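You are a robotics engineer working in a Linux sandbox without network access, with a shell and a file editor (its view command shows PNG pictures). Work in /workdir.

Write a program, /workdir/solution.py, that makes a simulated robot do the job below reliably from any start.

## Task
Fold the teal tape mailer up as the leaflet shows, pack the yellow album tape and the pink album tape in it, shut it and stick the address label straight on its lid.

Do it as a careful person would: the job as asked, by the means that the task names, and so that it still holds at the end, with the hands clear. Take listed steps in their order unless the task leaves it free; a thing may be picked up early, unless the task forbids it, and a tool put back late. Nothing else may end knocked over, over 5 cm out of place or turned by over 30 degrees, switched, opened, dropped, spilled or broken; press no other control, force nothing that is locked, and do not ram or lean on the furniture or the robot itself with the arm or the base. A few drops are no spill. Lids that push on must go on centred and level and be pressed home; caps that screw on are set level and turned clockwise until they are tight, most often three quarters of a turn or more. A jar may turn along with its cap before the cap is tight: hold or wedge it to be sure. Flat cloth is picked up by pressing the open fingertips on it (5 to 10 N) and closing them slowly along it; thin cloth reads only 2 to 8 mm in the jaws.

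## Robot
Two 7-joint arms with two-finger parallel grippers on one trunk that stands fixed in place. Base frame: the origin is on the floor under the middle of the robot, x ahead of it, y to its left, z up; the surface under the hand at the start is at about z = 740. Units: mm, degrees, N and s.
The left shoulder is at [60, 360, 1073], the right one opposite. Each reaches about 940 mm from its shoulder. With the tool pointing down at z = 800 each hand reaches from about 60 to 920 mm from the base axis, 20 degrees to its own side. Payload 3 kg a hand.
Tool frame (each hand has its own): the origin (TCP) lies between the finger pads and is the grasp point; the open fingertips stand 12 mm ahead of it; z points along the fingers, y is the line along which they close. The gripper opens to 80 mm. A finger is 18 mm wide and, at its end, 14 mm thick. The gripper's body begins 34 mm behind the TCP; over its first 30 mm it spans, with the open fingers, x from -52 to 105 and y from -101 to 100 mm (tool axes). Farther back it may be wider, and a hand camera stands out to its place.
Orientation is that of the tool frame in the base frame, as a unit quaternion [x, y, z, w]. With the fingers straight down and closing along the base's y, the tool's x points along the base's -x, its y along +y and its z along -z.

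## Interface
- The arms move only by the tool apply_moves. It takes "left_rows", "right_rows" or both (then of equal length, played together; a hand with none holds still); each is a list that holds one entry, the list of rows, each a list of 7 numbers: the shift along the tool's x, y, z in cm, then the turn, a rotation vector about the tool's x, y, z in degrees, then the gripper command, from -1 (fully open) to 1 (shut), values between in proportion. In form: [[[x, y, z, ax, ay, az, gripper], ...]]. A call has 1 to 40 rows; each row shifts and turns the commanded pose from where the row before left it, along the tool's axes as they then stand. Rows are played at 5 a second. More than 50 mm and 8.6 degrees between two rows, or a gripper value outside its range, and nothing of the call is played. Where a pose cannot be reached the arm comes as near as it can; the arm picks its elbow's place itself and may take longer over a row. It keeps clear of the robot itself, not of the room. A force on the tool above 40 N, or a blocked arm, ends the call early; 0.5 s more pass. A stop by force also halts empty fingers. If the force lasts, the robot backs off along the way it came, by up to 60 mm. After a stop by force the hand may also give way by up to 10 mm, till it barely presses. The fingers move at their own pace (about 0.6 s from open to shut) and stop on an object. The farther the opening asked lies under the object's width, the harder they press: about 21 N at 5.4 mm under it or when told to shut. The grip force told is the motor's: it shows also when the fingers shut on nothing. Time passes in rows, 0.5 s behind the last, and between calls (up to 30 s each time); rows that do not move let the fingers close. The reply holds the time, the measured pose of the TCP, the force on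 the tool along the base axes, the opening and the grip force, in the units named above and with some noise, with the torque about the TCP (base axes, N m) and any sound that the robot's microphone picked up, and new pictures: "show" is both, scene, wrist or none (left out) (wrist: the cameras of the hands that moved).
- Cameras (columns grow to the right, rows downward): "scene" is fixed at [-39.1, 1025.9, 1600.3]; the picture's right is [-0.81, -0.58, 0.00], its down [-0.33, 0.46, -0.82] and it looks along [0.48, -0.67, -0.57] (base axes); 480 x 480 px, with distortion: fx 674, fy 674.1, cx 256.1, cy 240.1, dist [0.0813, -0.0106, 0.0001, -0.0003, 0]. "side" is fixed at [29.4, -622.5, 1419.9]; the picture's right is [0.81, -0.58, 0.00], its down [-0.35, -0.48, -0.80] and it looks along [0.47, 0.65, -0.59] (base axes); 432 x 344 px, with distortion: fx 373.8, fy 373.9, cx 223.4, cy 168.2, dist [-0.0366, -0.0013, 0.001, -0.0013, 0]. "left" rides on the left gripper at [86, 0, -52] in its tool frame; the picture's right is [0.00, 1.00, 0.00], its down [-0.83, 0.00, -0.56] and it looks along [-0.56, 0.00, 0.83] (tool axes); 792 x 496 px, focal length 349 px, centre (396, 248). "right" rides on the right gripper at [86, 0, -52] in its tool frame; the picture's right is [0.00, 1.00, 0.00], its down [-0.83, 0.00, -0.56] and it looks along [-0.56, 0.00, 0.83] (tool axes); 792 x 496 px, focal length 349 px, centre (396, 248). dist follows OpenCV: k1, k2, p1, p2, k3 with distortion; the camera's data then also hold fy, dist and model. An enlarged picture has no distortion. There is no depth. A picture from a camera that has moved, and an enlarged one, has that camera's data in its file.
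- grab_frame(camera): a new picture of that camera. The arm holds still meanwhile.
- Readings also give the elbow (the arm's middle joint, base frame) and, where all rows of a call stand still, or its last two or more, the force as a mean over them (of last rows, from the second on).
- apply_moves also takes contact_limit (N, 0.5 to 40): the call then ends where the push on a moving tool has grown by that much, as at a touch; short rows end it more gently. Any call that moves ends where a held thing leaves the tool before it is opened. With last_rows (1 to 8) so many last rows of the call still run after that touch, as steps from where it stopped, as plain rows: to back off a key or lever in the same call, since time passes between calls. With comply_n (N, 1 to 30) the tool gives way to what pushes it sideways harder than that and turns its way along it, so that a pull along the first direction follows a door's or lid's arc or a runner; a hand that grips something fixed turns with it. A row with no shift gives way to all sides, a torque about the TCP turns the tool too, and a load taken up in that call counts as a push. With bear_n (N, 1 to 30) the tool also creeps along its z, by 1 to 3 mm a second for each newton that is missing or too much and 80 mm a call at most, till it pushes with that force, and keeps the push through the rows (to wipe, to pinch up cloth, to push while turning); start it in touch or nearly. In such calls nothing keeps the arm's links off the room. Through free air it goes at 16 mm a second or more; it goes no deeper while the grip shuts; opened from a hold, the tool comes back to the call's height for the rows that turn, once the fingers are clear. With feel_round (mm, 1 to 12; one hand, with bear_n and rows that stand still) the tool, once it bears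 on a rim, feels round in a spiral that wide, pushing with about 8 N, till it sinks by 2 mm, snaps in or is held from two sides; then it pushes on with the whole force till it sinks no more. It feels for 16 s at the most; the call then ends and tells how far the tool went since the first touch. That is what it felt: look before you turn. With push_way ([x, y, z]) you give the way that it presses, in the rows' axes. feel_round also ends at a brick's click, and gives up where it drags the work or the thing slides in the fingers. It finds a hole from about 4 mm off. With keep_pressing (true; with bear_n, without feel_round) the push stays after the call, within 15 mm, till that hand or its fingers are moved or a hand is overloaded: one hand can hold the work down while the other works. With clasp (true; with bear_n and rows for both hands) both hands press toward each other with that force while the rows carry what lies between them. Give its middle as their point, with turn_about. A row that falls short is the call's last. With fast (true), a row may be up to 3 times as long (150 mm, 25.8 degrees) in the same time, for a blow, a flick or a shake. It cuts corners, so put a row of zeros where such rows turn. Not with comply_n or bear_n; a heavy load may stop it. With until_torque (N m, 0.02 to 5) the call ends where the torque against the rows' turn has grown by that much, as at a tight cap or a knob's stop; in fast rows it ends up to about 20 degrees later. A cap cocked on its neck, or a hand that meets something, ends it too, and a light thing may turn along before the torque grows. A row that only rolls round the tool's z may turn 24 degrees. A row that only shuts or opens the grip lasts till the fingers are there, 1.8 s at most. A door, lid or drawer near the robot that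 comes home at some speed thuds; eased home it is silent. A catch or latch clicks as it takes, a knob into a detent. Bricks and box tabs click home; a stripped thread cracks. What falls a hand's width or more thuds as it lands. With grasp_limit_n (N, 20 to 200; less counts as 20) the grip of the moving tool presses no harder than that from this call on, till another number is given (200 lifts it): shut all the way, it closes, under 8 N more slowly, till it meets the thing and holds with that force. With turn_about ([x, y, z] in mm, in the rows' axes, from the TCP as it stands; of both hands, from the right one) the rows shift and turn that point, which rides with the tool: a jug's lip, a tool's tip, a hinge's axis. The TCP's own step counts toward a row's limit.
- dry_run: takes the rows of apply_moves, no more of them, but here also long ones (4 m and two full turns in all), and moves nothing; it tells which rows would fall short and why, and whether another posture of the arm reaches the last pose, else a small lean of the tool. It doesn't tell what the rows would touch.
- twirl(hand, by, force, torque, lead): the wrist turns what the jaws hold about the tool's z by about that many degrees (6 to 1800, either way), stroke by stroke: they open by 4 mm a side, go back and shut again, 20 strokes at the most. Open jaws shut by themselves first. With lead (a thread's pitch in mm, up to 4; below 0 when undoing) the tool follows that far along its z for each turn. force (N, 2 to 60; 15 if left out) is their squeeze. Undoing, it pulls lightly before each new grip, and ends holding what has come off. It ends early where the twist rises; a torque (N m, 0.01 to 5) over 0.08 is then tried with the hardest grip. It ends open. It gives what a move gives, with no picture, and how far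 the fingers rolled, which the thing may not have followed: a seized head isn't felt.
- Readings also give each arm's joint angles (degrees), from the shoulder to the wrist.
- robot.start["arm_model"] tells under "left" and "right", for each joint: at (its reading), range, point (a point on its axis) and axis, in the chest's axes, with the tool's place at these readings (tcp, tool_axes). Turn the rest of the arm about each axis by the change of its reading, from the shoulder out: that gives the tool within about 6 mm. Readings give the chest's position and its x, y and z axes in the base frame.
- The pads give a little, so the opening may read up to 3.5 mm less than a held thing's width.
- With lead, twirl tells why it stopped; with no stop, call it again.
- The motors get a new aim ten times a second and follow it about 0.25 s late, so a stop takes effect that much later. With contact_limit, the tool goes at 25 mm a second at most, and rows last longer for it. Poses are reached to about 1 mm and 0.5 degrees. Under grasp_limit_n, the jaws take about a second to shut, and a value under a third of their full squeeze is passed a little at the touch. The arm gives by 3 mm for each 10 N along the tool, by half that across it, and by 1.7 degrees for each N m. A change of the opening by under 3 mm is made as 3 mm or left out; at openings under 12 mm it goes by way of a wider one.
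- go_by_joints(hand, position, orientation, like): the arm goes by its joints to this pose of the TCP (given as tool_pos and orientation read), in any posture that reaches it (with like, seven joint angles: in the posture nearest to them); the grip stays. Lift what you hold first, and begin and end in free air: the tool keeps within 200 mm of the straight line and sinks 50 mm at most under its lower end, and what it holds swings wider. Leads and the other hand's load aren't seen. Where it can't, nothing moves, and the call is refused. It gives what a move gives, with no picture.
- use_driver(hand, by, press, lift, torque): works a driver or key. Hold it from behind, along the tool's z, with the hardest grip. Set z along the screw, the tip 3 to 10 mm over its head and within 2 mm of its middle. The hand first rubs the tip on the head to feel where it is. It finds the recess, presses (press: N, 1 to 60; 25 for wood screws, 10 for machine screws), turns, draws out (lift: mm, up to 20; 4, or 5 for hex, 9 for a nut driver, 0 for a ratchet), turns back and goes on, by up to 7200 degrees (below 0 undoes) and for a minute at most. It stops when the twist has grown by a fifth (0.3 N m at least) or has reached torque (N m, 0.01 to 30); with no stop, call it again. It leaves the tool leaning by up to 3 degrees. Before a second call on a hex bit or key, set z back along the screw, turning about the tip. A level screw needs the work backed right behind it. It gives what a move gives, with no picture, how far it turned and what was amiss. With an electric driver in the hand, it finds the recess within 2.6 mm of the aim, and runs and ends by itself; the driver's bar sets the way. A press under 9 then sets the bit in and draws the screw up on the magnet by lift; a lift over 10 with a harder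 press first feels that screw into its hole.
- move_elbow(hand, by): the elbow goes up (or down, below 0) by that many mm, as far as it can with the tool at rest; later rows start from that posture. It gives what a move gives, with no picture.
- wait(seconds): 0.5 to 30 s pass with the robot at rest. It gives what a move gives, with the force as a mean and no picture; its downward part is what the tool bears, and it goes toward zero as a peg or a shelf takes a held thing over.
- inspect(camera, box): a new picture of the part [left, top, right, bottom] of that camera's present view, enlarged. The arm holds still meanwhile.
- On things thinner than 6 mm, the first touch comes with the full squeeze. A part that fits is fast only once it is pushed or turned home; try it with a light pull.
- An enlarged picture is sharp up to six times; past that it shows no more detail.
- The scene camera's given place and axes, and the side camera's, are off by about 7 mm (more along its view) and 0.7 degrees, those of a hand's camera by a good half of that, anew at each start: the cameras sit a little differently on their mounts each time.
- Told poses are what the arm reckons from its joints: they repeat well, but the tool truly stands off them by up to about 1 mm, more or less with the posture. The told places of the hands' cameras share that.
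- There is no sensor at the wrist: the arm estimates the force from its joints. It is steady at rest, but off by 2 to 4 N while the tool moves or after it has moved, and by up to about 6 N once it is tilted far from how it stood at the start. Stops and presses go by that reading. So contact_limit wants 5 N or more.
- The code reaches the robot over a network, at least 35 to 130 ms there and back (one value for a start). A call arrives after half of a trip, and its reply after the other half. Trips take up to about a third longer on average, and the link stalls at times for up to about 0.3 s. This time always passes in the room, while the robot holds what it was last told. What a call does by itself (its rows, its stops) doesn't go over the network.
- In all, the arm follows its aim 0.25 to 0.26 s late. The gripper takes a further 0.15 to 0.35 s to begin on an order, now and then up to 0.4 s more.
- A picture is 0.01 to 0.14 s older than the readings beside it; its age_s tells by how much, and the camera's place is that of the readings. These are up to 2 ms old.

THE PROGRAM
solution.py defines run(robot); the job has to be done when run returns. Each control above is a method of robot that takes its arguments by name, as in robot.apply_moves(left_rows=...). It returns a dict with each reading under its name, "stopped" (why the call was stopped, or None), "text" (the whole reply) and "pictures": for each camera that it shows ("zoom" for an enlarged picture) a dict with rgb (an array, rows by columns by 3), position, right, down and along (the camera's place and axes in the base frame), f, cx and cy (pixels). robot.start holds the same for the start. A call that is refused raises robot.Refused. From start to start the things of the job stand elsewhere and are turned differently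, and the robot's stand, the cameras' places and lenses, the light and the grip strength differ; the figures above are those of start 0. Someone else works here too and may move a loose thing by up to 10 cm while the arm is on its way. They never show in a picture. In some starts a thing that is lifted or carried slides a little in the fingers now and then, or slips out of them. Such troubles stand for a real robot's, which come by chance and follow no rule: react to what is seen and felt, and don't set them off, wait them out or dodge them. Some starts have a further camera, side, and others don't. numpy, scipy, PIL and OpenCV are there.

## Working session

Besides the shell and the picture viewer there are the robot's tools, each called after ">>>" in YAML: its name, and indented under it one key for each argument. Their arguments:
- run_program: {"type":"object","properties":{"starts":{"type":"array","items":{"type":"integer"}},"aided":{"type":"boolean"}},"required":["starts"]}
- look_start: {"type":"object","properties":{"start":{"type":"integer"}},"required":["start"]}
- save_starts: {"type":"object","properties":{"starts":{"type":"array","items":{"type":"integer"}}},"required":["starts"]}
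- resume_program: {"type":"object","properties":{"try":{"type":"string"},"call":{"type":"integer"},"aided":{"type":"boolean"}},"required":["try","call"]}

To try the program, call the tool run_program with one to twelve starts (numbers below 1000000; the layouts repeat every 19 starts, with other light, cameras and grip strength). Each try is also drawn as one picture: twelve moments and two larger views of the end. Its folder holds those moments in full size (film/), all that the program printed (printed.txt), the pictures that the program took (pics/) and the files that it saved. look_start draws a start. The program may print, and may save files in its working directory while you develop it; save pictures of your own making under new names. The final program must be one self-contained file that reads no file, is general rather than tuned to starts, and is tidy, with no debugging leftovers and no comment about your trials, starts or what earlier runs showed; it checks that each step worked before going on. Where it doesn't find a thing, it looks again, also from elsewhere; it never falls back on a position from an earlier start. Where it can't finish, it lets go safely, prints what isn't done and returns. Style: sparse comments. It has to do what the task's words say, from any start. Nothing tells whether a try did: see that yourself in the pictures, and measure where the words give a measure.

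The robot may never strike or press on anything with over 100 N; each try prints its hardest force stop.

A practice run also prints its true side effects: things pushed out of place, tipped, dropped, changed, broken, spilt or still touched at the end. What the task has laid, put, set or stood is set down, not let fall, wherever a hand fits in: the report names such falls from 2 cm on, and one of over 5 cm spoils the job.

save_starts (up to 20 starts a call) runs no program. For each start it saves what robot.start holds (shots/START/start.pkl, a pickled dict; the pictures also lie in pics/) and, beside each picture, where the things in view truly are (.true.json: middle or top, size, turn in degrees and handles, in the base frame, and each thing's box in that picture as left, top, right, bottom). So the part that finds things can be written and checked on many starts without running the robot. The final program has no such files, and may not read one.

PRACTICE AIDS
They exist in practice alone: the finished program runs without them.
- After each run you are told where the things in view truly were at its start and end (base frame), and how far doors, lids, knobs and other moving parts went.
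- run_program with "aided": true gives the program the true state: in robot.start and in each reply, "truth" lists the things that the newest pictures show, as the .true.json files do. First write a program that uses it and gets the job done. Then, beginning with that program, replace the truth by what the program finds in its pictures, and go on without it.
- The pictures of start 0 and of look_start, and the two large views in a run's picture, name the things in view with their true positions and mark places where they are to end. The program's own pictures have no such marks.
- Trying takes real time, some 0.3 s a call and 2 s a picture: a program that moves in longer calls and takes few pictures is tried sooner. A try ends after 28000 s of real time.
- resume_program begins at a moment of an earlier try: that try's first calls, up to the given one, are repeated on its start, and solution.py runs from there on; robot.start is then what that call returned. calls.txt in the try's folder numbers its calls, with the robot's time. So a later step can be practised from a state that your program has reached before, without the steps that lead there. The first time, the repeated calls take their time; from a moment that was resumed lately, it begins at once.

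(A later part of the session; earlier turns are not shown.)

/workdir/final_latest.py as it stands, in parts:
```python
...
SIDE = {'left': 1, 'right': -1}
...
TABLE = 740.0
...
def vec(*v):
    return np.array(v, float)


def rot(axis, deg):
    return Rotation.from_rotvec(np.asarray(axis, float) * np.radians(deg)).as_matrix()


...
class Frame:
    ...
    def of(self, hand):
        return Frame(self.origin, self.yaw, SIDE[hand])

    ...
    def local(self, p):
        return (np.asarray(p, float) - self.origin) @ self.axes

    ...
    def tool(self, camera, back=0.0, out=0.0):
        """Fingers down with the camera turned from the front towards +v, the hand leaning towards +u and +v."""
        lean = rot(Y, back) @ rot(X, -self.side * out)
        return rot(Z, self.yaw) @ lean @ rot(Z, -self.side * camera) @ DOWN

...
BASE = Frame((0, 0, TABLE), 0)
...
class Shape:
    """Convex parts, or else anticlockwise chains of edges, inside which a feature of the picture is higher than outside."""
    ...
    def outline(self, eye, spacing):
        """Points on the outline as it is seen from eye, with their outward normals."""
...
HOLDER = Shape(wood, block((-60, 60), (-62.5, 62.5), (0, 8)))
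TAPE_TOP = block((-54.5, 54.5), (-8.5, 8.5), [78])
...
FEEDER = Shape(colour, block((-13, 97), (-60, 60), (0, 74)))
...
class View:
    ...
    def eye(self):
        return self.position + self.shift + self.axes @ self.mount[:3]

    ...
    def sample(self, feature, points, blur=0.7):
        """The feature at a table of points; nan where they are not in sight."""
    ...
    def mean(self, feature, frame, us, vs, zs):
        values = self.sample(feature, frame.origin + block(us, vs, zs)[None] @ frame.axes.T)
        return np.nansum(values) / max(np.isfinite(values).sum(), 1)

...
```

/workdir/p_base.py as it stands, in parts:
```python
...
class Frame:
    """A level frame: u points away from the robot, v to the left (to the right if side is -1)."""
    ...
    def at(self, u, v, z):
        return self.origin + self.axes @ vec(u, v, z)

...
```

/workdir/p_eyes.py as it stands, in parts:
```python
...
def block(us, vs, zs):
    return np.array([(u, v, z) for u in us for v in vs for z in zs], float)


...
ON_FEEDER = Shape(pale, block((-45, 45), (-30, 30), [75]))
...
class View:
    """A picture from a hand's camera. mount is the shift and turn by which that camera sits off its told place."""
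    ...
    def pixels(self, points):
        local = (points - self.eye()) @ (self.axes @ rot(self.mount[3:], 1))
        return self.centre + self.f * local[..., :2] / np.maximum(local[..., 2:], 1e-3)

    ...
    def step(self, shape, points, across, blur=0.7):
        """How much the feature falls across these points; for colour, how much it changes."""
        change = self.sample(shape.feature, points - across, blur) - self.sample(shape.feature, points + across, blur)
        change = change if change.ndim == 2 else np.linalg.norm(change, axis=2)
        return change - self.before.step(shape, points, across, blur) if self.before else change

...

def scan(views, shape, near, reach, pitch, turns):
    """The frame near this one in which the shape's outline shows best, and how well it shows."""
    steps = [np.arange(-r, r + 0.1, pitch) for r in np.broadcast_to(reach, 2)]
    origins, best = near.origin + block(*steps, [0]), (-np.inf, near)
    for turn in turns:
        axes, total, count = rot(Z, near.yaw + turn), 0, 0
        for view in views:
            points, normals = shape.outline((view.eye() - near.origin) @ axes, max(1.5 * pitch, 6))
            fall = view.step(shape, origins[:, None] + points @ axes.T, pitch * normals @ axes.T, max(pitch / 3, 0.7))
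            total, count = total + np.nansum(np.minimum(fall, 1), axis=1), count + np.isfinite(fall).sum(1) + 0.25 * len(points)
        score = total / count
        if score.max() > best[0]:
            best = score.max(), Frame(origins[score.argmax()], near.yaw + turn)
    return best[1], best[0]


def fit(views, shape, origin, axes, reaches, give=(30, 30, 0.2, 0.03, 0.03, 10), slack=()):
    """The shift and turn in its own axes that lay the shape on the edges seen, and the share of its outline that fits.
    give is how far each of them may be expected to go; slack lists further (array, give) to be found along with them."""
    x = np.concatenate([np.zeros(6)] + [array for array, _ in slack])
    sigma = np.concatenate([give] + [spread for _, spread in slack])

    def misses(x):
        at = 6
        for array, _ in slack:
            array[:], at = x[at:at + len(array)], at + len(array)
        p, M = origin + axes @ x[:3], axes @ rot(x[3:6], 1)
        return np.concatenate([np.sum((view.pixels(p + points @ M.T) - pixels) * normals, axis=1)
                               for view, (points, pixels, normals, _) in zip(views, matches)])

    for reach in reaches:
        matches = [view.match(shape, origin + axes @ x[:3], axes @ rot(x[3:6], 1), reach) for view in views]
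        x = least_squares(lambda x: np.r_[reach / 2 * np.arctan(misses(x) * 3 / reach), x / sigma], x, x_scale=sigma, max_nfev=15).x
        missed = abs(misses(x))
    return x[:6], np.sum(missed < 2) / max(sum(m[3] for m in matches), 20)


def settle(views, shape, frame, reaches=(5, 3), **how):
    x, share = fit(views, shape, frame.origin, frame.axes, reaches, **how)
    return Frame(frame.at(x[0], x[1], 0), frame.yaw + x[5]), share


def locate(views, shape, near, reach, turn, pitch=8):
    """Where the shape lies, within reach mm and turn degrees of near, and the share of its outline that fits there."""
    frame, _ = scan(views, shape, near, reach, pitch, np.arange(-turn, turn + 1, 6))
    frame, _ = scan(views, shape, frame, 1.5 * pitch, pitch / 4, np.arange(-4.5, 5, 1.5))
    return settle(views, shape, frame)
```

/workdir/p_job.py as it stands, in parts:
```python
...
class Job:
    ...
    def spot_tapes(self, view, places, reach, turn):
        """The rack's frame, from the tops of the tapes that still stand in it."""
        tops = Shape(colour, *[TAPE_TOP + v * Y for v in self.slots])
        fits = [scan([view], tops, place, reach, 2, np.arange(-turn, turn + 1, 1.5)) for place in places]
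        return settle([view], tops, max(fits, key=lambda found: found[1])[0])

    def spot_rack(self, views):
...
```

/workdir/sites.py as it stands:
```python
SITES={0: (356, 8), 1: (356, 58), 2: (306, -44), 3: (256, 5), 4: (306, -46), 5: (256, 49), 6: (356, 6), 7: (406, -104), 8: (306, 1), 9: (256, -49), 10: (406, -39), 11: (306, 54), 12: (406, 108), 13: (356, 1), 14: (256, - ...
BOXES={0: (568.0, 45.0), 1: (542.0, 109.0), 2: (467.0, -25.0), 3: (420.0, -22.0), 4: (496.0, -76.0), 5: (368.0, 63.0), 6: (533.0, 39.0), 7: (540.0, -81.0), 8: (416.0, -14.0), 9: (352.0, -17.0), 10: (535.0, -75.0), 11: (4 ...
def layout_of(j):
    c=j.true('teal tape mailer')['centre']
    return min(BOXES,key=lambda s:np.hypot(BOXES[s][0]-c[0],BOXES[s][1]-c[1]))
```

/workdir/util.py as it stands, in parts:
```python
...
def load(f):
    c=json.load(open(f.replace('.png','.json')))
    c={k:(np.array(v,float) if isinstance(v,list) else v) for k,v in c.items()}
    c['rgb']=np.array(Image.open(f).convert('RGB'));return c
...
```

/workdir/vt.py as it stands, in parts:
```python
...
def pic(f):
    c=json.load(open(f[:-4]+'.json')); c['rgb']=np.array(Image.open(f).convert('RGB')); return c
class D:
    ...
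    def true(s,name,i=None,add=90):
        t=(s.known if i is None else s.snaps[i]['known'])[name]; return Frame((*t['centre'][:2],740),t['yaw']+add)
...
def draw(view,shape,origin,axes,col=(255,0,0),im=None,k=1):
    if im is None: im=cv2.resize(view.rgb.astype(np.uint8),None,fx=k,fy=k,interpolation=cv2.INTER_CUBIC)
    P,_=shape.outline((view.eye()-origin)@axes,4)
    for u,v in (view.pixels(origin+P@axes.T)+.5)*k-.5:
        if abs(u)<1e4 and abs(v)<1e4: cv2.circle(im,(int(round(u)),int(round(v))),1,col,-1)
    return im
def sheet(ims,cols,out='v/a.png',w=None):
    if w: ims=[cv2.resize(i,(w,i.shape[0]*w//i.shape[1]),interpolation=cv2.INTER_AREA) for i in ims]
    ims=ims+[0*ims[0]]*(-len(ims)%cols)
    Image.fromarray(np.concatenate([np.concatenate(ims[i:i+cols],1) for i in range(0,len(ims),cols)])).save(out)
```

View /workdir/v/ends_145.png

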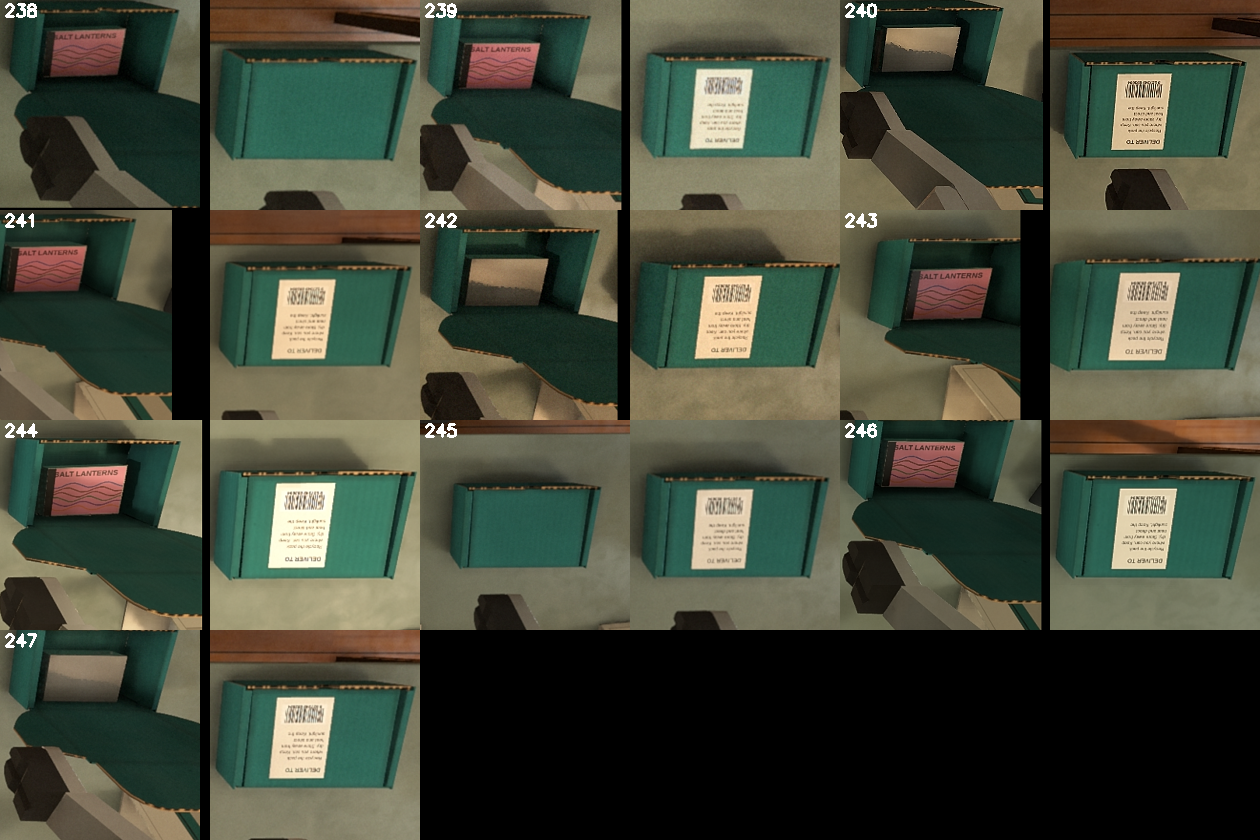

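```bash
cd /workdir && python3 - <<'EOF'
import cv2,numpy as np
d='runs/145_start238/pics/'
a=cv2.imread(d+'232_left.png'); b=cv2.imread(d+'237_left.png')
cv2.imwrite('v/t238.png',np.hstack([a,b]))
EOF
cat t_lab.py | head -40; cat util.py | head -60; cat runs/145_start238/pics/237_left.json
```

```text
from vt import *
def up(f,z): return Frame(f.origin+z*Z,f.yaw)
for d in sorted(glob.glob('data/*')):
    o=D(d); S=o.snaps; V=[o.view(i) for i in range(4)]; e,l=SITES[o.start%19]; t0=time.time(); T=o.true('address label'); out=[]
    sets=[V[:1]]
    if not S: sets.append([o.view(4)])
    else:
        sets+=[[o.view(k)] for k,s in enumerate(S) if s['line']=='labelling' and s['cam']=='left'][:1]
    for vs in sets:
        g,sh=locate(vs,LABEL,Frame((e+150,l+380,815),0),(170,230),60); out.append(f'{diff(g,T)}{sh:.2f}')
    for k in [k for k,s in enumerate(S or []) if s['line']=='peel_label'][:1]:
        v=o.view(k); q,sh=locate([v],LABEL,g,100,24); out.append(f'close {diff(q,T)}{sh:.2f}')
        x,sh=fit([v],LABEL,q.origin,q.axes,(7,4,3),(9,9,3,2,2,5)); out.append(str(x.round(1)))
    for k in [k for k,s in enumerate(S or []) if s['line']=='labelling' and s['cam']=='left'][1:]:
        q,sh=locate([o.view(k)],LABEL,g,20,12); out.append(f'gone {sh:.2f}')
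        B=o.true('teal tape mailer',k); vs=[o.view(k),o.view(k+1)]
        q,sh=locate(vs,LABEL,up(B,61.5),50,30); out.append(f'lid {diff(q,o.true("address label",k))}{sh:.2f}')
    print(d[5:].replace('_start',':'),*out)
import json,numpy as np,cv2
from PIL import Image
def load(f):
    c=json.load(open(f.replace('.png','.json')))
    c={k:(np.array(v,float) if isinstance(v,list) else v) for k,v in c.items()}
    c['rgb']=np.array(Image.open(f).convert('RGB'));return c
def proj(c,P):
    d=np.asarray(P,float)-c['position'];z=d@c['along']
    x=d@c['right']/z;y=d@c['down']/z
    if 'dist' in c:
        k1,k2,p1,p2,k3=c['dist'];r2=x*x+y*y;s=1+k1*r2+k2*r2**2+k3*r2**3
        x,y=x*s+2*p1*x*y+p2*(r2+2*x*x),y*s+p1*(r2+2*y*y)+2*p2*x*y
    return np.stack([c['cx']+c['f']*x,c['cy']+c.get('fy',c['f'])*y],-1)
def ray(c,u,v): return c['along']+c['right']*(u-c['cx'])/c['f']+c['down']*(v-c['cy'])/c['f']
def back(c,u,v,z):
    d=ray(c,u,v);return c['position']+d*(z-c['position'][2])/d[2]
{"position": [634.2, 394.2, 950.5], "right": [0.8532, 0.148, 0.5002], "down": [-0.1382, -0.8605, 0.4903], "along": [0.503, -0.4874, -0.7137], "f": 348.7, "cx": 396.0, "cy": 248.0, "age_s": 0.041}
```

View /workdir/v/t238.png

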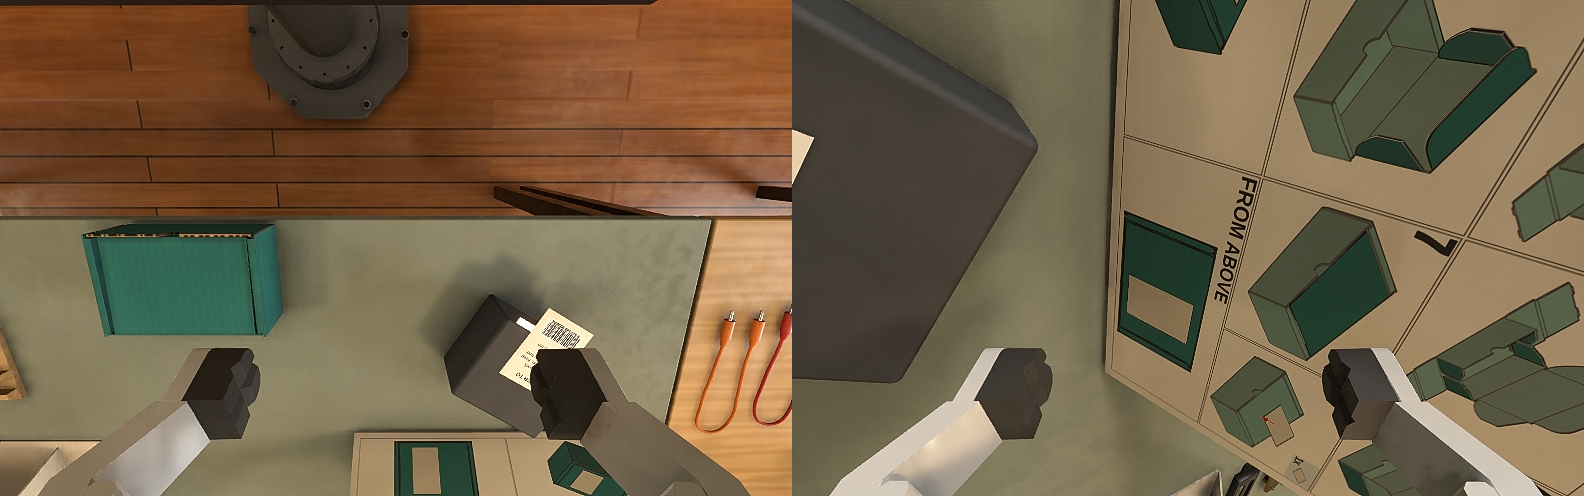

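```bash
cd /workdir && cat vt.py; ls data | wc -l; ls runs/145_start238/pics | head -12; cat > t_238.py <<'EOF'
exec(open('p_base.py').read()); exec(open('p_eyes.py').read())
from util import load
d='runs/145_start238/pics/'
out=[]
for n in ('232_left','243_left'):
    c=load(d+n+'.png'); v=View(c,np.zeros(6),80)
    near=Frame((406+150,-39+380,740),0)
    f,s=scan([v],ON_FEEDER,near,(170,230),8,np.arange(-60,61,6)); print('coarse',f.origin,f.yaw,s)
    g,sh=locate([v],ON_FEEDER,near,(170,230),60); print(g.origin,g.yaw,sh)
    t=Frame((546,353,740),-32)
    print('true',scan([v],ON_FEEDER,t,8,8,[-6,0,6])[1],settle([v],ON_FEEDER,t)[1])
    im=c['rgb'][...,::-1].copy()
    for fr,col in((g,(0,0,255)),(t,(0,255,0))):
        P=v.pixels(np.array([fr.at(u,w,75) for u,w in((-45,-30),(45,-30),(45,30),(-45,30))])); cv2.polylines(im,[P.round().astype(np.int32)],True,col)
    im[v.fingers]//=2
    out.append(im)
cv2.imwrite('v/t238.png',out[0])
EOF
python3 t_238.py
```

```text
import json,glob,pickle,time,sys,os
from PIL import Image
exec(open('p_base.py').read()+open('p_eyes.py').read())
from sites import SITES
def pic(f):
    c=json.load(open(f[:-4]+'.json')); c['rgb']=np.array(Image.open(f).convert('RGB')); return c
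class D:
    def __init__(s,d):
        s.d=d; s.start=int(d.split('start')[1]); s.mounts={h:np.zeros(6) for h in SIDE}
        s.files=[f for f in sorted(glob.glob(d+'/*.png')) if not os.path.basename(f).startswith('000')]
        s.snaps=pickle.load(open(d+'/snaps.pkl','rb')) if os.path.exists(d+'/snaps.pkl') else None
        if not s.snaps: s.snaps=None
        s.known=s.snaps[3]['known'] if s.snaps else pickle.load(open(d+'/known.pkl','rb'))
        if os.path.exists(d+'/mounts.pkl'): s.mounts=pickle.load(open(d+'/mounts.pkl','rb'))
    def view(s,i,w=80):
        f=s.files[i]; return View(pic(f),s.mounts['left' if 'left' in f else 'right'],w)
    def true(s,name,i=None,add=90):
        t=(s.known if i is None else s.snaps[i]['known'])[name]; return Frame((*t['centre'][:2],740),t['yaw']+add)
def diff(f,g,mod=360):
    d=g.local(f.origin); return f"({d[0]:5.1f},{d[1]:5.1f},{(f.yaw-g.yaw+mod/2)%mod-mod/2:5.1f})"
def draw(view,shape,origin,axes,col=(255,0,0),im=None,k=1):
    if im is None: im=cv2.resize(view.rgb.astype(np.uint8),None,fx=k,fy=k,interpolation=cv2.INTER_CUBIC)
    P,_=shape.outline((view.eye()-origin)@axes,4)
    for u,v in (view.pixels(origin+P@axes.T)+.5)*k-.5:
        if abs(u)<1e4 and abs(v)<1e4: cv2.circle(im,(int(round(u)),int(round(v))),1,col,-1)
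    return im
def sheet(ims,cols,out='v/a.png',w=None):
    if w: ims=[cv2.resize(i,(w,i.shape[0]*w//i.shape[1]),interpolation=cv2.INTER_AREA) for i in ims]
    ims=ims+[0*ims[0]]*(-len(ims)%cols)
    Image.fromarray(np.concatenate([np.concatenate(ims[i:i+cols],1) for i in range(0,len(ims),cols)])).save(out)
142
000_left.json
000_left.png
000_right.json
000_right.png
000_scene.json
000_scene.png
000_side.json
000_side.png
006_left.json
006_left.png
007_right.json
007_right.png
coarse [690. 319. 740.] 12 0.2611079624720982
[687.13115838 315.91402175 740.        ] 9.734070261271581 0.88
true 0.23605320188734266 0.7
coarse [690. 319. 740.] 12 0.25603446960449217
[687.67258768 316.39581029 740.        ] 9.742752592887895 0.92
true 0.23468861756501375 0.7
```

View /workdir/v/t238.png

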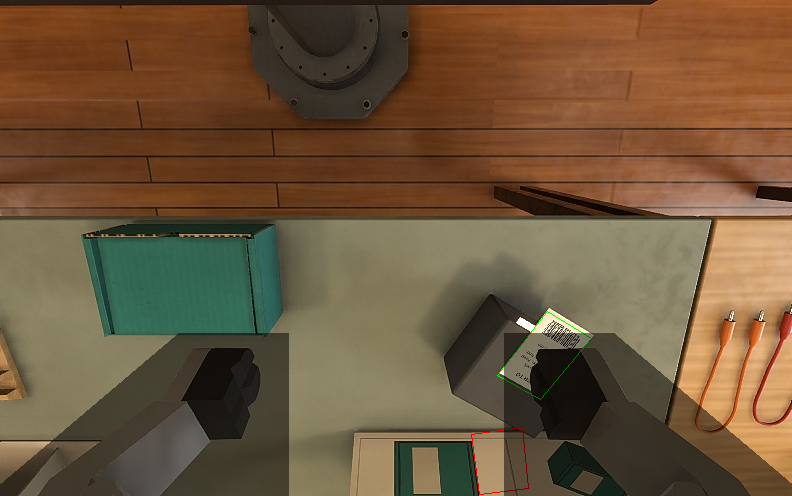

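```bash
cd /workdir && cat > t_vis.py <<'EOF'
from vt import *
def fake(tp,M,w=80):
    p=tp-12*M[:,2]
    c=dict(rgb=np.zeros((496,792,3)),position=p+M@vec(86,0,-52),right=M@vec(0,1,0),down=M@vec(-.83,0,-.56),along=M@vec(-.56,0,.83),f=349,cx=396,cy=248)
    return View(c,np.zeros(6),w)
B=BASE.of('left')
V=[fake(vec(395,235,1065),BASE.tool(0,20))]+[fake(B.at(x,y,z),B.tool(c,b)) for x,y,z,c,b in((445,185,325,25,20),(415,285,325,-20,20))]
def vis(v,f):
    P=f.origin+ON_FEEDER.outline(f.local(v.eye()),5)[0]@f.axes.T
    return np.isfinite(v.sample(pale,P[None])).mean()
print('    ',*[f'{y:8d}' for y in range(240,521,40)])
for x in range(220,700,40):
    print(x,*[' '+','.join(str(min(9,int(10*vis(v,Frame((x,y,740),-20))))) for v in V)+'  ' for y in range(240,521,40)])
EOF
python3 t_vis.py; cat > t_240.py <<'EOF'
from vt import *
d='runs/145_start240/pics/'
fs=sorted(glob.glob(d+'*_right.png')); print([os.path.basename(f)[:3] for f in fs])
EOF
python3 t_240.py; awk 'NR>=98 && NR<=150 {printf "%s:%s ",$1,substr($4,1,5)}' runs/145_start240/calls.txt
```

```text
          240      280      320      360      400      440      480      520
220  6,1,3    6,0,5    6,0,6    6,0,7    6,0,9    6,0,9    6,0,9    6,0,9  
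260  9,4,7    9,3,8    9,1,9    9,0,9    9,0,9    9,0,9    9,0,9    9,0,9  
300  9,6,9    9,5,9    9,4,9    9,3,9    9,1,9    9,0,9    9,0,9    9,0,9  
340  9,9,9    9,8,9    9,6,9    9,5,9    9,4,9    9,3,9    9,1,9    9,0,9  
380  9,9,9    9,9,9    9,9,9    9,8,9    9,6,9    9,5,9    9,3,9    9,1,9  
420  9,9,9    9,9,9    9,9,9    9,9,9    9,9,9    9,8,9    9,4,9    9,0,9  
460  9,9,9    9,9,9    9,9,9    9,9,9    9,9,9    9,9,9    9,5,8    9,0,6  
500  9,9,9    9,9,9    9,9,9    8,9,9    6,9,9    6,9,9    6,4,7    8,0,4  
540  9,9,7    9,9,8    9,9,9    6,9,9    3,9,9    3,7,9    4,4,6    6,0,2  
580  9,7,5    9,7,7    8,8,9    4,9,9    0,9,9    0,6,9    1,3,7    3,0,4  
620  9,3,2    9,4,6    9,6,9    4,9,9    0,9,9    0,6,9    0,2,9    0,0,5  
660  9,0,1    9,1,5    9,4,9    5,7,9    0,9,9    0,5,9    0,1,9    0,0,7  
['000', '007', '013', '017', '023', '027', '130', '132', '134', '137', '143', '153', '155', '157', '165', '171', '173', '182', '184', '186', '189', '196', '203', '205', '249', '251', '253', '269', '283', '285']
98:apply 99:go_by 100:grab_ 101:grab_ 102:grab_ 103:grab_ 104:grab_ 105:apply 106:grab_ 107:grab_ 108:apply 109:go_by 110:go_by 111:apply 112:grab_ 113:grab_ 114:apply 115:go_by 116:go_by 117:apply 118:apply 119:go_by 120:go_by 121:grab_ 122:grab_ 123:grab_ 124:grab_ 125:apply 126:grab_ 127:apply 128:apply 129:apply 130:apply 131:apply 132:grab_ 133:grab_ 134:apply 135:apply 136:apply 137:apply 138:go_by 139:grab_ 140:grab_ 141:grab_ 142:apply 143:apply 144:apply 145:apply 146:apply 147:apply 148:go_by 149:grab_ 150:grab_ 
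```

```bash
cd /workdir && cat > t_240.py <<'EOF'
from vt import *
exec(open('p_job.py').read())
d='runs/145_start240/pics/'
class R: start=None
j=object.__new__(Job); j.rack=None; j.slots=[-35,35]; j.edge,j.lane=406,108
ims=[]
for n in ('134','137','143','155'):
    v=View(pic(d+n+'_right.png'),np.zeros(6),80)
    near=Frame((j.edge+170,j.lane-380,TABLE),0)
    h,s=scan([v],HOLDER,near,(150,220),8,range(-42,43,6))
    f,sh=j.spot_rack([v]); print(n,h.origin,h.yaw,round(s,2),f.origin.round(),round(f.yaw),round(sh,2))
    im=draw(v,Shape(colour,*[TAPE_TOP+w*Y for w in j.slots]),f.origin,f.axes); im[v.fingers]=im[v.fingers]*0.6; ims.append(im)
sheet(ims,2,'v/a.png',w=640)
EOF
python3 t_240.py
```

```text
134 [ 570. -492.  740.] 0 0.39 [ 594. -476.  740.] -10 0.37
137 [ 570. -444.  740.] 0 0.44 [ 556. -458.  740.] -9 0.0
143 [ 610. -436.  740.] 0 0.4 [ 603. -433.  740.] -2 0.5
155 [ 570. -492.  740.] 0 0.39 [ 587. -484.  740.] 0 0.58
```

View /workdir/v/a.png

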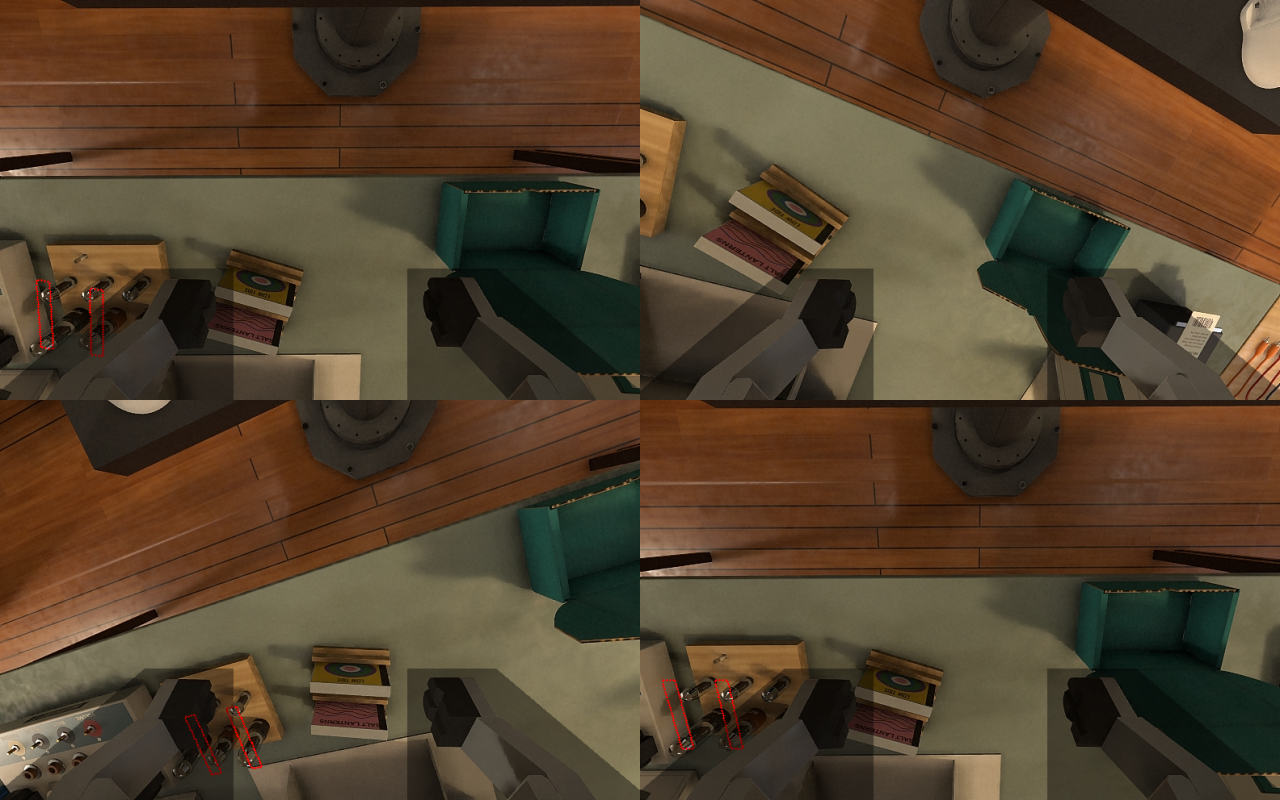

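```bash
cd /workdir && python3 - <<'EOF'
s=open('p_eyes.py').read()
a=s.index('def scan('); b=s.index('def fit(')
s=s[:a]+'''def peaks(views, shape, near, reach, pitch, turns, most):
    """So many frames near this one, well apart, in which the shape's outline shows best, each with how well it shows."""
    origins = near.origin + block(*[np.arange(-r, r + 0.1, pitch) for r in np.broadcast_to(reach, 2)], [0])
    scores, found = np.zeros((len(turns), len(origins))), []
    for score, turn in zip(scores, turns):
        axes, total, count = rot(Z, near.yaw + turn), 0, 0
        for view in views:
            points, normals = shape.outline((view.eye() - near.origin) @ axes, max(1.5 * pitch, 6))
            fall = view.step(shape, origins[:, None] + points @ axes.T, pitch * normals @ axes.T, max(pitch / 3, 0.7))
            total, count = total + np.nansum(np.minimum(fall, 1), axis=1), count + np.isfinite(fall).sum(1) + 0.25 * len(points)
        score[:] = total / count
    for _ in range(most):
        k, i = np.unravel_index(scores.argmax(), scores.shape)
        found.append((Frame(origins[i], near.yaw + turns[k]), scores[k, i]))
        scores[:, np.linalg.norm(origins - origins[i], axis=1) < 50] = -np.inf
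    return found


def scan(*search):
    return peaks(*search, 1)[0]


'''+s[b:]
open('p_eyes.py','w').write(s)
EOF
cat > t_set.py <<'EOF'
from vt import *
# one entry per start: parked and other overview pictures taken before anything is lifted
L={}
for d in sorted(glob.glob('data/*')):
    o=D(d); k=o.start%19
    try:
        y,p=o.true('yellow album tape',add=0),o.true('pink album tape',add=0); l=o.true('address label')
    except KeyError: continue
    L.setdefault(k,[]).append((*((y.origin+p.origin)/2)[:2],y.yaw,*l.origin[:2],l.yaw))
T={k:np.median(np.array(v),0) for k,v in L.items()}
S={}
for d in sorted(glob.glob('data/*'))+sorted(glob.glob('runs/*/pics')):
    st=int(d.split('start')[1].split('/')[0])
    fs=[f for f in sorted(glob.glob(d+'/*.png')) if not os.path.basename(f).startswith('000') and f[-8:] in('left.png','ight.png')]
    if len(fs)<4: continue
    e,l=SITES[st%19]; o={'left':[],'right':[]}
    for f in fs:
        if not os.path.exists(f[:-4]+'.json'): continue
        c=json.load(open(f[:-4]+'.json')); h='left' if 'left' in f else 'right'
        if c['position'][2]>1100 and c['along'][2]<-0.5 and abs(c['position'][1]-l-235*SIDE[h])<120: o[h].append(f)
    if len(o['left'])+len(o['right'])>len(S.get(st,{'left':[]})['left'])+len(S.get(st,{'right':[]})['right']): S[st]=o
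pickle.dump((T,S),open('set.pkl','wb'))
print(len(S),'starts',sum(len(o['left']) for o in S.values()),sum(len(o['right']) for o in S.values()),len(T)); print(S[240]['right'])
for k in sorted(T): print(k,(T[k]-np.r_[SITES[k],0,SITES[k],0]).round().astype(int).tolist(),end='; ')
EOF
python3 t_set.py; nproc
```

```text
2Traceback (most recent call last):
  File "/workdir/t_set.py", line 5, in <module>
    o=D(d); k=o.start%19
  File "/workdir/vt.py", line 13, in __init__
    s.known=s.snaps[3]['known'] if s.snaps else pickle.load(open(d+'/known.pkl','rb'))
                                                            ~~~~^^^^^^^^^^^^^^^^^^^^^
FileNotFoundError: [Errno 2] No such file or directory: 'data/102_start152/known.pkl'
```

```bash
cd /workdir && python3 - <<'EOF'
s=open('t_set.py').read()
s=s.replace("""    o=D(d); k=o.start%19
    try:
""","""    try:
        o=D(d); k=o.start%19
""").replace("except KeyError","except (KeyError,FileNotFoundError,IndexError)")
open('t_set.py','w').write(s)
EOF
python3 t_set.py
```

```text
165 starts 2303 2405 19
['runs/145_start240/pics/007_right.png', 'runs/145_start240/pics/013_right.png', 'runs/145_start240/pics/023_right.png', 'runs/145_start240/pics/130_right.png', 'runs/145_start240/pics/132_right.png', 'runs/145_start240/pics/134_right.png', 'runs/145_start240/pics/137_right.png', 'runs/145_start240/pics/143_right.png', 'runs/145_start240/pics/153_right.png', 'runs/145_start240/pics/155_right.png', 'runs/145_start240/pics/171_right.png', 'runs/145_start240/pics/173_right.png', 'runs/145_start240/pics/182_right.png', 'runs/145_start240/pics/184_right.png', 'runs/145_start240/pics/186_right.png', 'runs/145_start240/pics/203_right.png', 'runs/145_start240/pics/205_right.png', 'runs/145_start240/pics/249_right.png', 'runs/145_start240/pics/251_right.png',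 'runs/145_start240/pics/253_right.png', 'runs/145_start240/pics/283_right.png', 'runs/145_start240/pics/285_right.png']
0 [136, -382, -136, 114, 374, 5]; 1 [176, -374, -42, 206, 341, 14]; 2 [184, -369, 100, 156, 374, 30]; 3 [176, -326, -99, 118, 382, -35]; 4 [153, -334, 172, 109, 325, 3]; 5 [158, -346, 147, 99, 299, 16]; 6 [224, -314, 160, 126, 339, -3]; 7 [178, -318, 167, 92, 384, -14]; 8 [167, -370, 144, 88, 392, -3]; 9 [204, -325, 2, 139, 322, 0]; 10 [192, -343, 94, 140, 392, -32]; 11 [213, -348, 139, 183, 379, -22]; 12 [198, -344, -109, 139, 346, 8]; 13 [212, -384, 18, 104, 347, -5]; 14 [94, -397, -178, 149, 339, -12]; 15 [186, -370, 135, 68, 381, 21]; 16 [142, -314, 82, 87, 357, -3]; 17 [162, -344, -153, 122, 345, -6]; 18 [204, -348, 69, 106, 334, -22]; 
```

```bash
cd /workdir && cat > t_rk.py <<'EOF'
from vt import *
from multiprocessing import Pool
exec(open('p_job.py').read())
T,S=pickle.load(open('set.pkl','rb'))
def num(f): return int(os.path.basename(f).split('_')[0])
def one(a):
    st,f=a; e,l=SITES[st%19]; t=T[st%19]
    j=object.__new__(Job); j.slots=[-35,35]
    v=View(pic(f),np.zeros(6),80); near=Frame((e+170,l-380,TABLE),0); out=[]
    for h,s in peaks([v],HOLDER,near,(150,220),8,range(-42,43,6),4):
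        g,sh=j.spot_tapes(v,[Frame(h.origin,h.yaw+k) for k in(0,90)],14,9)
        tops=Shape(colour,*[TAPE_TOP+w*Y for w in j.slots]); P=g.origin+tops.outline(g.local(v.eye()),5)[0]@g.axes.T
        vis=np.isfinite(v.sample(pale,P[None])).mean()
        out.append((np.linalg.norm(g.origin[:2]-t[:2]),abs((g.yaw-t[2]+90)%180-90),s,sh,settle([v],HOLDER,g)[1],vis,*g.origin[:2]))
    return st,f,np.array(out)
J=[]
for st,o in S.items():
    R=o['right']; late=[f for f in R if num(f)>90]
    J+=[(st,f) for f in R[1:2]+late[:1]]
J+=[(240,f'runs/145_start240/pics/{n}_right.png') for n in(137,143,155)]
with Pool(2) as p: res=p.map(one,J)
pickle.dump(res,open('rk.pkl','wb'))
EOF
time OMP_NUM_THREADS=1 python3 t_rk.py; cat > t_rk2.py <<'EOF'
import pickle,numpy as np
res=pickle.load(open('rk.pkl','rb')); rank=[];ts=[];fs=[]
for st,f,o in res:
    ok=(o[:,0]<12)&(o[:,1]<5)
    rank.append(ok.argmax() if ok.any() else -1)
    fs.append(o[~ok][o[~ok,3].argmax(),2:6])
    if ok.any(): ts.append(o[ok][0,2:6])
    b=o[:,3].argmax()
    if not ok[b] or o[b,3]<0.75: print(st,st%19,f[-13:-10],'best',o[b,:6].round(2).tolist(),'true',o[ok][:1,2:6].round(2).tolist())
print(np.unique(rank,return_counts=True))
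print('true',np.percentile(ts,[0,2,10,50],axis=0).round(2).tolist()); print('false',np.percentile(fs,[50,90,98,100],axis=0).round(2).tolist())
EOF
python3 t_rk2.py | tail -50
```

```text
13 13 016 best [5.59, 0.85, 0.44, 0.65, 0.81, 0.23] true [[0.44, 0.65, 0.81, 0.23]]
58 1 012 best [27.22, 0.41, 0.39, 0.92, 0.44, 0.79] true []
58 1 120 best [26.82, 0.57, 0.39, 0.93, 0.42, 0.79] true []
127 13 012 best [24.98, 5.54, 0.49, 0.61, 0.09, 0.5] true []
165 13 012 best [12.79, 1.17, 0.48, 0.75, 0.41, 0.23] true []
165 13 139 best [13.02, 1.18, 0.49, 0.9, 0.38, 0.25] true []
177 6 139 best [6.09, 0.06, 0.45, 0.75, 0.86, 0.83] true [[0.45, 0.75, 0.86, 0.83]]
203 13 013 best [24.54, 5.65, 0.45, 0.65, 0.25, 0.54] true []
203 13 131 best [23.14, 4.51, 0.44, 0.57, 0.2, 0.53] true []
222 13 013 best [19.34, 5.52, 0.43, 0.63, 0.03, 0.45] true []
238 10 013 best [98.99, 3.37, 0.17, 0.88, 0.37, 0.44] true [[0.38, 0.83, 0.7, 0.66]]
238 10 129 best [99.41, 1.43, 0.17, 0.88, 0.35, 0.47] true [[0.38, 0.79, 0.68, 0.67]]
(array([-1,  0,  1]), array([  8, 310,   4]))
true [[0.26, 0.65, 0.52, 0.23], [0.31, 0.82, 0.58, 0.34], [0.36, 0.91, 0.64, 0.6], [0.44, 0.98, 0.74, 0.84]]
false [[0.28, 0.67, 0.33, 0.74], [0.34, 0.82, 0.58, 1.0], [0.42, 0.9, 0.7, 1.0], [0.49, 0.97, 0.8, 1.0]]
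real	1m21.107s
user	2m28.860s
sys	0m2.317s
```

```bash
cd /workdir && cat > t_rk2.py <<'EOF'
import pickle,numpy as np
res=pickle.load(open('rk.pkl','rb'))
for name,Q in (('s*sh',lambda o:o[:,2]*o[:,3]),('s*sh*vis',lambda o:o[:,2]*o[:,3]*np.minimum(1,o[:,5]/.7)),('hs*sh*vis',lambda o:o[:,4]*o[:,3]*np.minimum(1,o[:,5]/.7)),('s*hs*sh*vis',lambda o:o[:,2]*o[:,4]*o[:,3]*np.minimum(1,o[:,5]/.7))):
    ts=[];fs=[];bad=[];F=[]
    for st,f,o in res:
        ok=(o[:,0]<30)&(o[:,1]<7); q=Q(o)
        fs.append(q[~ok].max()); k=np.where(~ok)[0][q[~ok].argmax()]; F.append((round(q[k],2),st,st%19,f[-13:-10],o[k,:6].round(2).tolist()))
        if ok.any(): ts.append(q[ok].max())
        if not ok[q.argmax()]: bad.append((st,round(q.max(),2)))
    print(name,'true',np.percentile(ts,[0,2,5,10,25,50]).round(2),'false',np.percentile(fs,[50,90,98,100]).round(2),bad)
    if name=='hs*sh*vis': print(*sorted(F)[-8:],sep='\n')
by={}
for st,f,o in res:
    ok=(o[:,0]<30)&(o[:,1]<7); by.setdefault(st%19,[]).append(o[ok][0,[0,3,4,5]])
for k in sorted(by): print(k,np.median(by[k],0).round(2).tolist(),end='; ')
EOF
python3 t_rk2.py
```

```text
s*sh true [0.25 0.29 0.31 0.35 0.39 0.42] false [0.19 0.24 0.31 0.38] []
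s*sh*vis true [0.09 0.17 0.24 0.3  0.37 0.42] false [0.18 0.22 0.25 0.28] [(13, np.float64(0.15)), (127, np.float64(0.19)), (165, np.float64(0.17)), (241, np.float64(0.22)), (241, np.float64(0.18))]
hs*sh*vis true [0.01 0.2  0.41 0.54 0.63 0.67] false [0.25 0.4  0.45 0.49] [(13, np.float64(0.33)), (127, np.float64(0.22)), (127, np.float64(0.25)), (165, np.float64(0.34)), (165, np.float64(0.29)), (203, np.float64(0.39)), (203, np.float64(0.35)), (222, np.float64(0.37)), (241, np.float64(0.41)), (241, np.float64(0.35))]
(np.float64(0.44), 226, 17, '130', [66.37, 0.95, 0.31, 0.81, 0.57, 0.67])
(np.float64(0.45), 64, 7, '119', [262.27, 13.13, 0.33, 0.64, 0.7, 0.74])
(np.float64(0.45), 169, 17, '131', [69.17, 0.4, 0.32, 0.85, 0.56, 0.66])
(np.float64(0.46), 226, 17, '013', [66.51, 0.88, 0.31, 0.8, 0.59, 0.68])
(np.float64(0.47), 150, 17, '012', [63.0, 1.15, 0.33, 0.85, 0.55, 0.7])
(np.float64(0.47), 150, 17, '138', [63.21, 1.05, 0.33, 0.86, 0.55, 0.69])
(np.float64(0.47), 245, 17, '129', [66.75, 1.36, 0.32, 0.85, 0.57, 0.68])
(np.float64(0.49), 178, 7, '135', [254.93, 12.89, 0.32, 0.67, 0.72, 0.72])
s*hs*sh*vis true [0.   0.09 0.17 0.2  0.26 0.3 ] false [0.07 0.12 0.15 0.16] [(13, np.float64(0.09)), (127, np.float64(0.07)), (165, np.float64(0.1)), (165, np.float64(0.09)), (203, np.float64(0.11)), (203, np.float64(0.1)), (222, np.float64(0.1)), (241, np.float64(0.11))]
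0 [4.1, 0.97, 0.69, 0.74]; 1 [4.74, 1.0, 0.96, 0.59]; 2 [2.61, 0.99, 0.76, 0.72]; 3 [4.2, 0.99, 0.66, 1.0]; 4 [3.23, 0.96, 0.67, 1.0]; 5 [4.35, 1.0, 0.7, 1.0]; 6 [3.57, 0.91, 0.87, 0.85]; 7 [4.66, 1.0, 0.87, 0.72]; 8 [5.65, 0.98, 0.87, 0.84]; 9 [3.75, 0.98, 0.66, 0.97]; 10 [6.71, 1.0, 0.76, 0.64]; 11 [4.4, 1.0, 0.86, 0.79]; 12 [6.52, 0.97, 0.74, 0.64]; 13 [8.87, 0.87, 0.81, 0.33]; 14 [3.92, 0.97, 0.86, 1.0]; 15 [2.81, 0.98, 0.67, 1.0]; 16 [5.64, 0.96, 0.65, 1.0]; 17 [3.26, 0.99, 0.89, 0.93]; 18 [4.46, 0.98, 0.65, 0.69]; 
```

```bash
cd /workdir && cat > t_lb.py <<'EOF'
from vt import *
from multiprocessing import Pool
T,S=pickle.load(open('set.pkl','rb'))
def num(f): return int(os.path.basename(f).split('_')[0])
def one(a):
    st,f=a; e,l=SITES[st%19]; t=T[st%19][3:]
    v=View(pic(f),np.zeros(6),80); near=Frame((e+150,l+380,TABLE),0); out=[]
    for h,s in peaks([v],ON_FEEDER,near,(170,230),8,np.arange(-60,61,6),4):
        g,_=scan([v],ON_FEEDER,h,12,2,np.arange(-4.5,5,1.5)); g,sh=settle([v],ON_FEEDER,g)
        P=g.origin+ON_FEEDER.outline(g.local(v.eye()),5)[0]@g.axes.T
        vis=np.isfinite(v.sample(pale,P[None])).mean()
        con=v.mean(pale,g,range(-40,41,10),range(-24,25,8),[75])-v.mean(pale,g,range(0,91,10),(-50,-42,42,50),[74])
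        out.append((np.linalg.norm(g.origin[:2]-t[:2]),abs(g.yaw-t[2]),s,sh,settle([v],FEEDER,g)[1],vis,con))
    return st,f,np.array(out)
J=[]
for st,o in S.items():
    R=o['left']; late=[f for f in R if num(f)>90]
    J+=[(st,f) for f in R[1:2]+late[:1]]
J+=[(240,f) for f in S[240]['left'] if 133<num(f)<150]+[(238,'runs/145_start238/pics/232_left.png')]
with Pool(2) as p: res=p.map(one,J)
pickle.dump(res,open('lb.pkl','wb'))
EOF
OMP_NUM_THREADS=1 python3 t_lb.py; cat > t_lb2.py <<'EOF'
import pickle,numpy as np
res=pickle.load(open('lb.pkl','rb')); A=[];B=[];by={}
for st,f,o in res:
    ok=(o[:,0]<12)&(o[:,1]<7); A+=list(o[ok][:1,2:]); B+=list(o[~ok][:,2:])
    if not ok[0]: print(st,st%19,f[-12:-9],ok,o[0].round(2).tolist(),o[ok][:1,2:].round(2).tolist())
    if ok.any(): by.setdefault(st%19,[]).append(o[ok][0,[0,3,5]])
A,B=np.array(A),np.array(B)
print('s sh fs vis con'); print(np.percentile(A,[0,2,10,50],axis=0).round(2)); print(np.percentile(B,[50,90,99,100],axis=0).round(2))
for w in (.7,.8):
    q=lambda o:o[:,1]*np.minimum(1,o[:,3]/w); print(w,np.percentile(q(A),[0,2,5,10,50]).round(2),np.sort(q(B))[-6:].round(2))
for k in sorted(by): print(k,np.median(by[k],0).round(2).tolist(),end='; ')
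EOF
python3 t_lb2.py
```

```text
67 10 011 [False False False False] [3.21, 38.97, 0.26, 0.25, 0.35, 0.28, 0.43] []
67 10 122 [False False False False] [3.29, 33.77, 0.26, 0.3, 0.46, 0.27, 0.48] []
105 10 011 [False False False False] [8.3, 42.01, 0.22, 0.3, 0.32, 0.33, 1.25] []
112 17 011 [False False False False] [12.62, 0.34, 0.36, 0.97, 0.83, 1.0, 0.57] []
112 17 123 [False False False False] [13.05, 0.18, 0.36, 0.97, 0.81, 1.0, 0.57] []
143 10 011 [False False False False] [7.97, 45.12, 0.23, 0.25, 0.25, 0.28, 1.38] []
143 10 133 [False False False False] [6.08, 33.93, 0.24, 0.35, 0.46, 0.27, 0.45] []
155 3 009 [False False False False] [57.04, 0.5, 0.09, 0.45, 0.1, 1.0, 0.05] []
162 10 011 [False False False False] [6.01, 46.29, 0.26, 0.2, 0.48, 0.25, 1.35] []
162 10 132 [False False False False] [21.33, 4.7, 0.27, 0.23, 0.73, 0.55, 0.43] []
181 10 012 [False  True False False] [152.38, 41.47, 0.22, 0.96, 0.35, 0.38, 0.42] [[0.22, 0.5, 1.0, 0.27, 0.59]]
181 10 129 [False  True False False] [152.63, 42.22, 0.23, 0.95, 0.39, 0.37, 0.42] [[0.21, 0.55, 0.97, 0.23, 0.58]]
200 10 012 [False False False False] [3.16, 33.85, 0.25, 0.35, 0.44, 0.3, 0.46] []
200 10 137 [False False False False] [4.28, 35.51, 0.25, 0.3, 0.51, 0.28, 0.45] []
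219 10 012 [False False False False] [157.79, 41.38, 0.21, 0.91, 0.62, 0.38, 0.43] []
219 10 130 [False  True False False] [158.6, 40.88, 0.22, 0.91, 0.63, 0.4, 0.44] [[0.22, 0.55, 1.0, 0.28, 0.64]]
238 10 012 [False  True False False] [146.33, 41.64, 0.25, 0.96, 0.33, 0.43, 0.45] [[0.22, 0.7, 0.93, 0.32, 0.57]]
238 10 130 [False  True False False] [145.55, 41.52, 0.26, 0.92, 0.4, 0.52, 0.46] [[0.22, 0.75, 0.91, 0.35, 0.56]]
238 10 232 [False  True False False] [145.92, 41.73, 0.26, 0.88, 0.39, 0.53, 0.47] [[0.23, 0.75, 0.91, 0.35, 0.59]]
s sh fs vis con
[[0.21 0.47 0.53 0.23 0.46]
 [0.25 0.52 0.61 0.44 0.5 ]
 [0.34 0.77 0.66 0.65 0.53]
 [0.39 0.97 0.83 1.   0.57]]
[[0.17 0.56 0.41 0.73 0.24]
 [0.23 0.79 0.58 1.   0.44]
 [0.27 0.95 0.71 1.   0.61]
 [0.36 0.97 0.84 1.   1.48]]
0.7 [0.18 0.47 0.57 0.74 0.97] [0.93 0.93 0.97 0.97 0.97 0.97]
0.8 [0.16 0.47 0.55 0.68 0.97] [0.85 0.89 0.93 0.93 0.97 0.97]
0 [4.63, 0.96, 0.98]; 1 [4.15, 0.84, 0.61]; 2 [4.31, 0.97, 1.0]; 3 [4.95, 0.98, 1.0]; 4 [3.37, 0.98, 1.0]; 5 [5.2, 1.0, 1.0]; 6 [2.84, 0.96, 0.88]; 7 [5.57, 0.95, 0.73]; 8 [5.4, 0.97, 1.0]; 9 [3.71, 0.97, 1.0]; 10 [5.32, 0.7, 0.32]; 11 [5.04, 0.95, 0.76]; 12 [4.37, 0.97, 0.65]; 13 [3.2, 0.97, 1.0]; 14 [3.24, 0.97, 1.0]; 15 [4.74, 1.0, 1.0]; 16 [3.88, 1.0, 1.0]; 17 [3.57, 0.97, 1.0]; 18 [3.82, 0.97, 1.0]; 
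```

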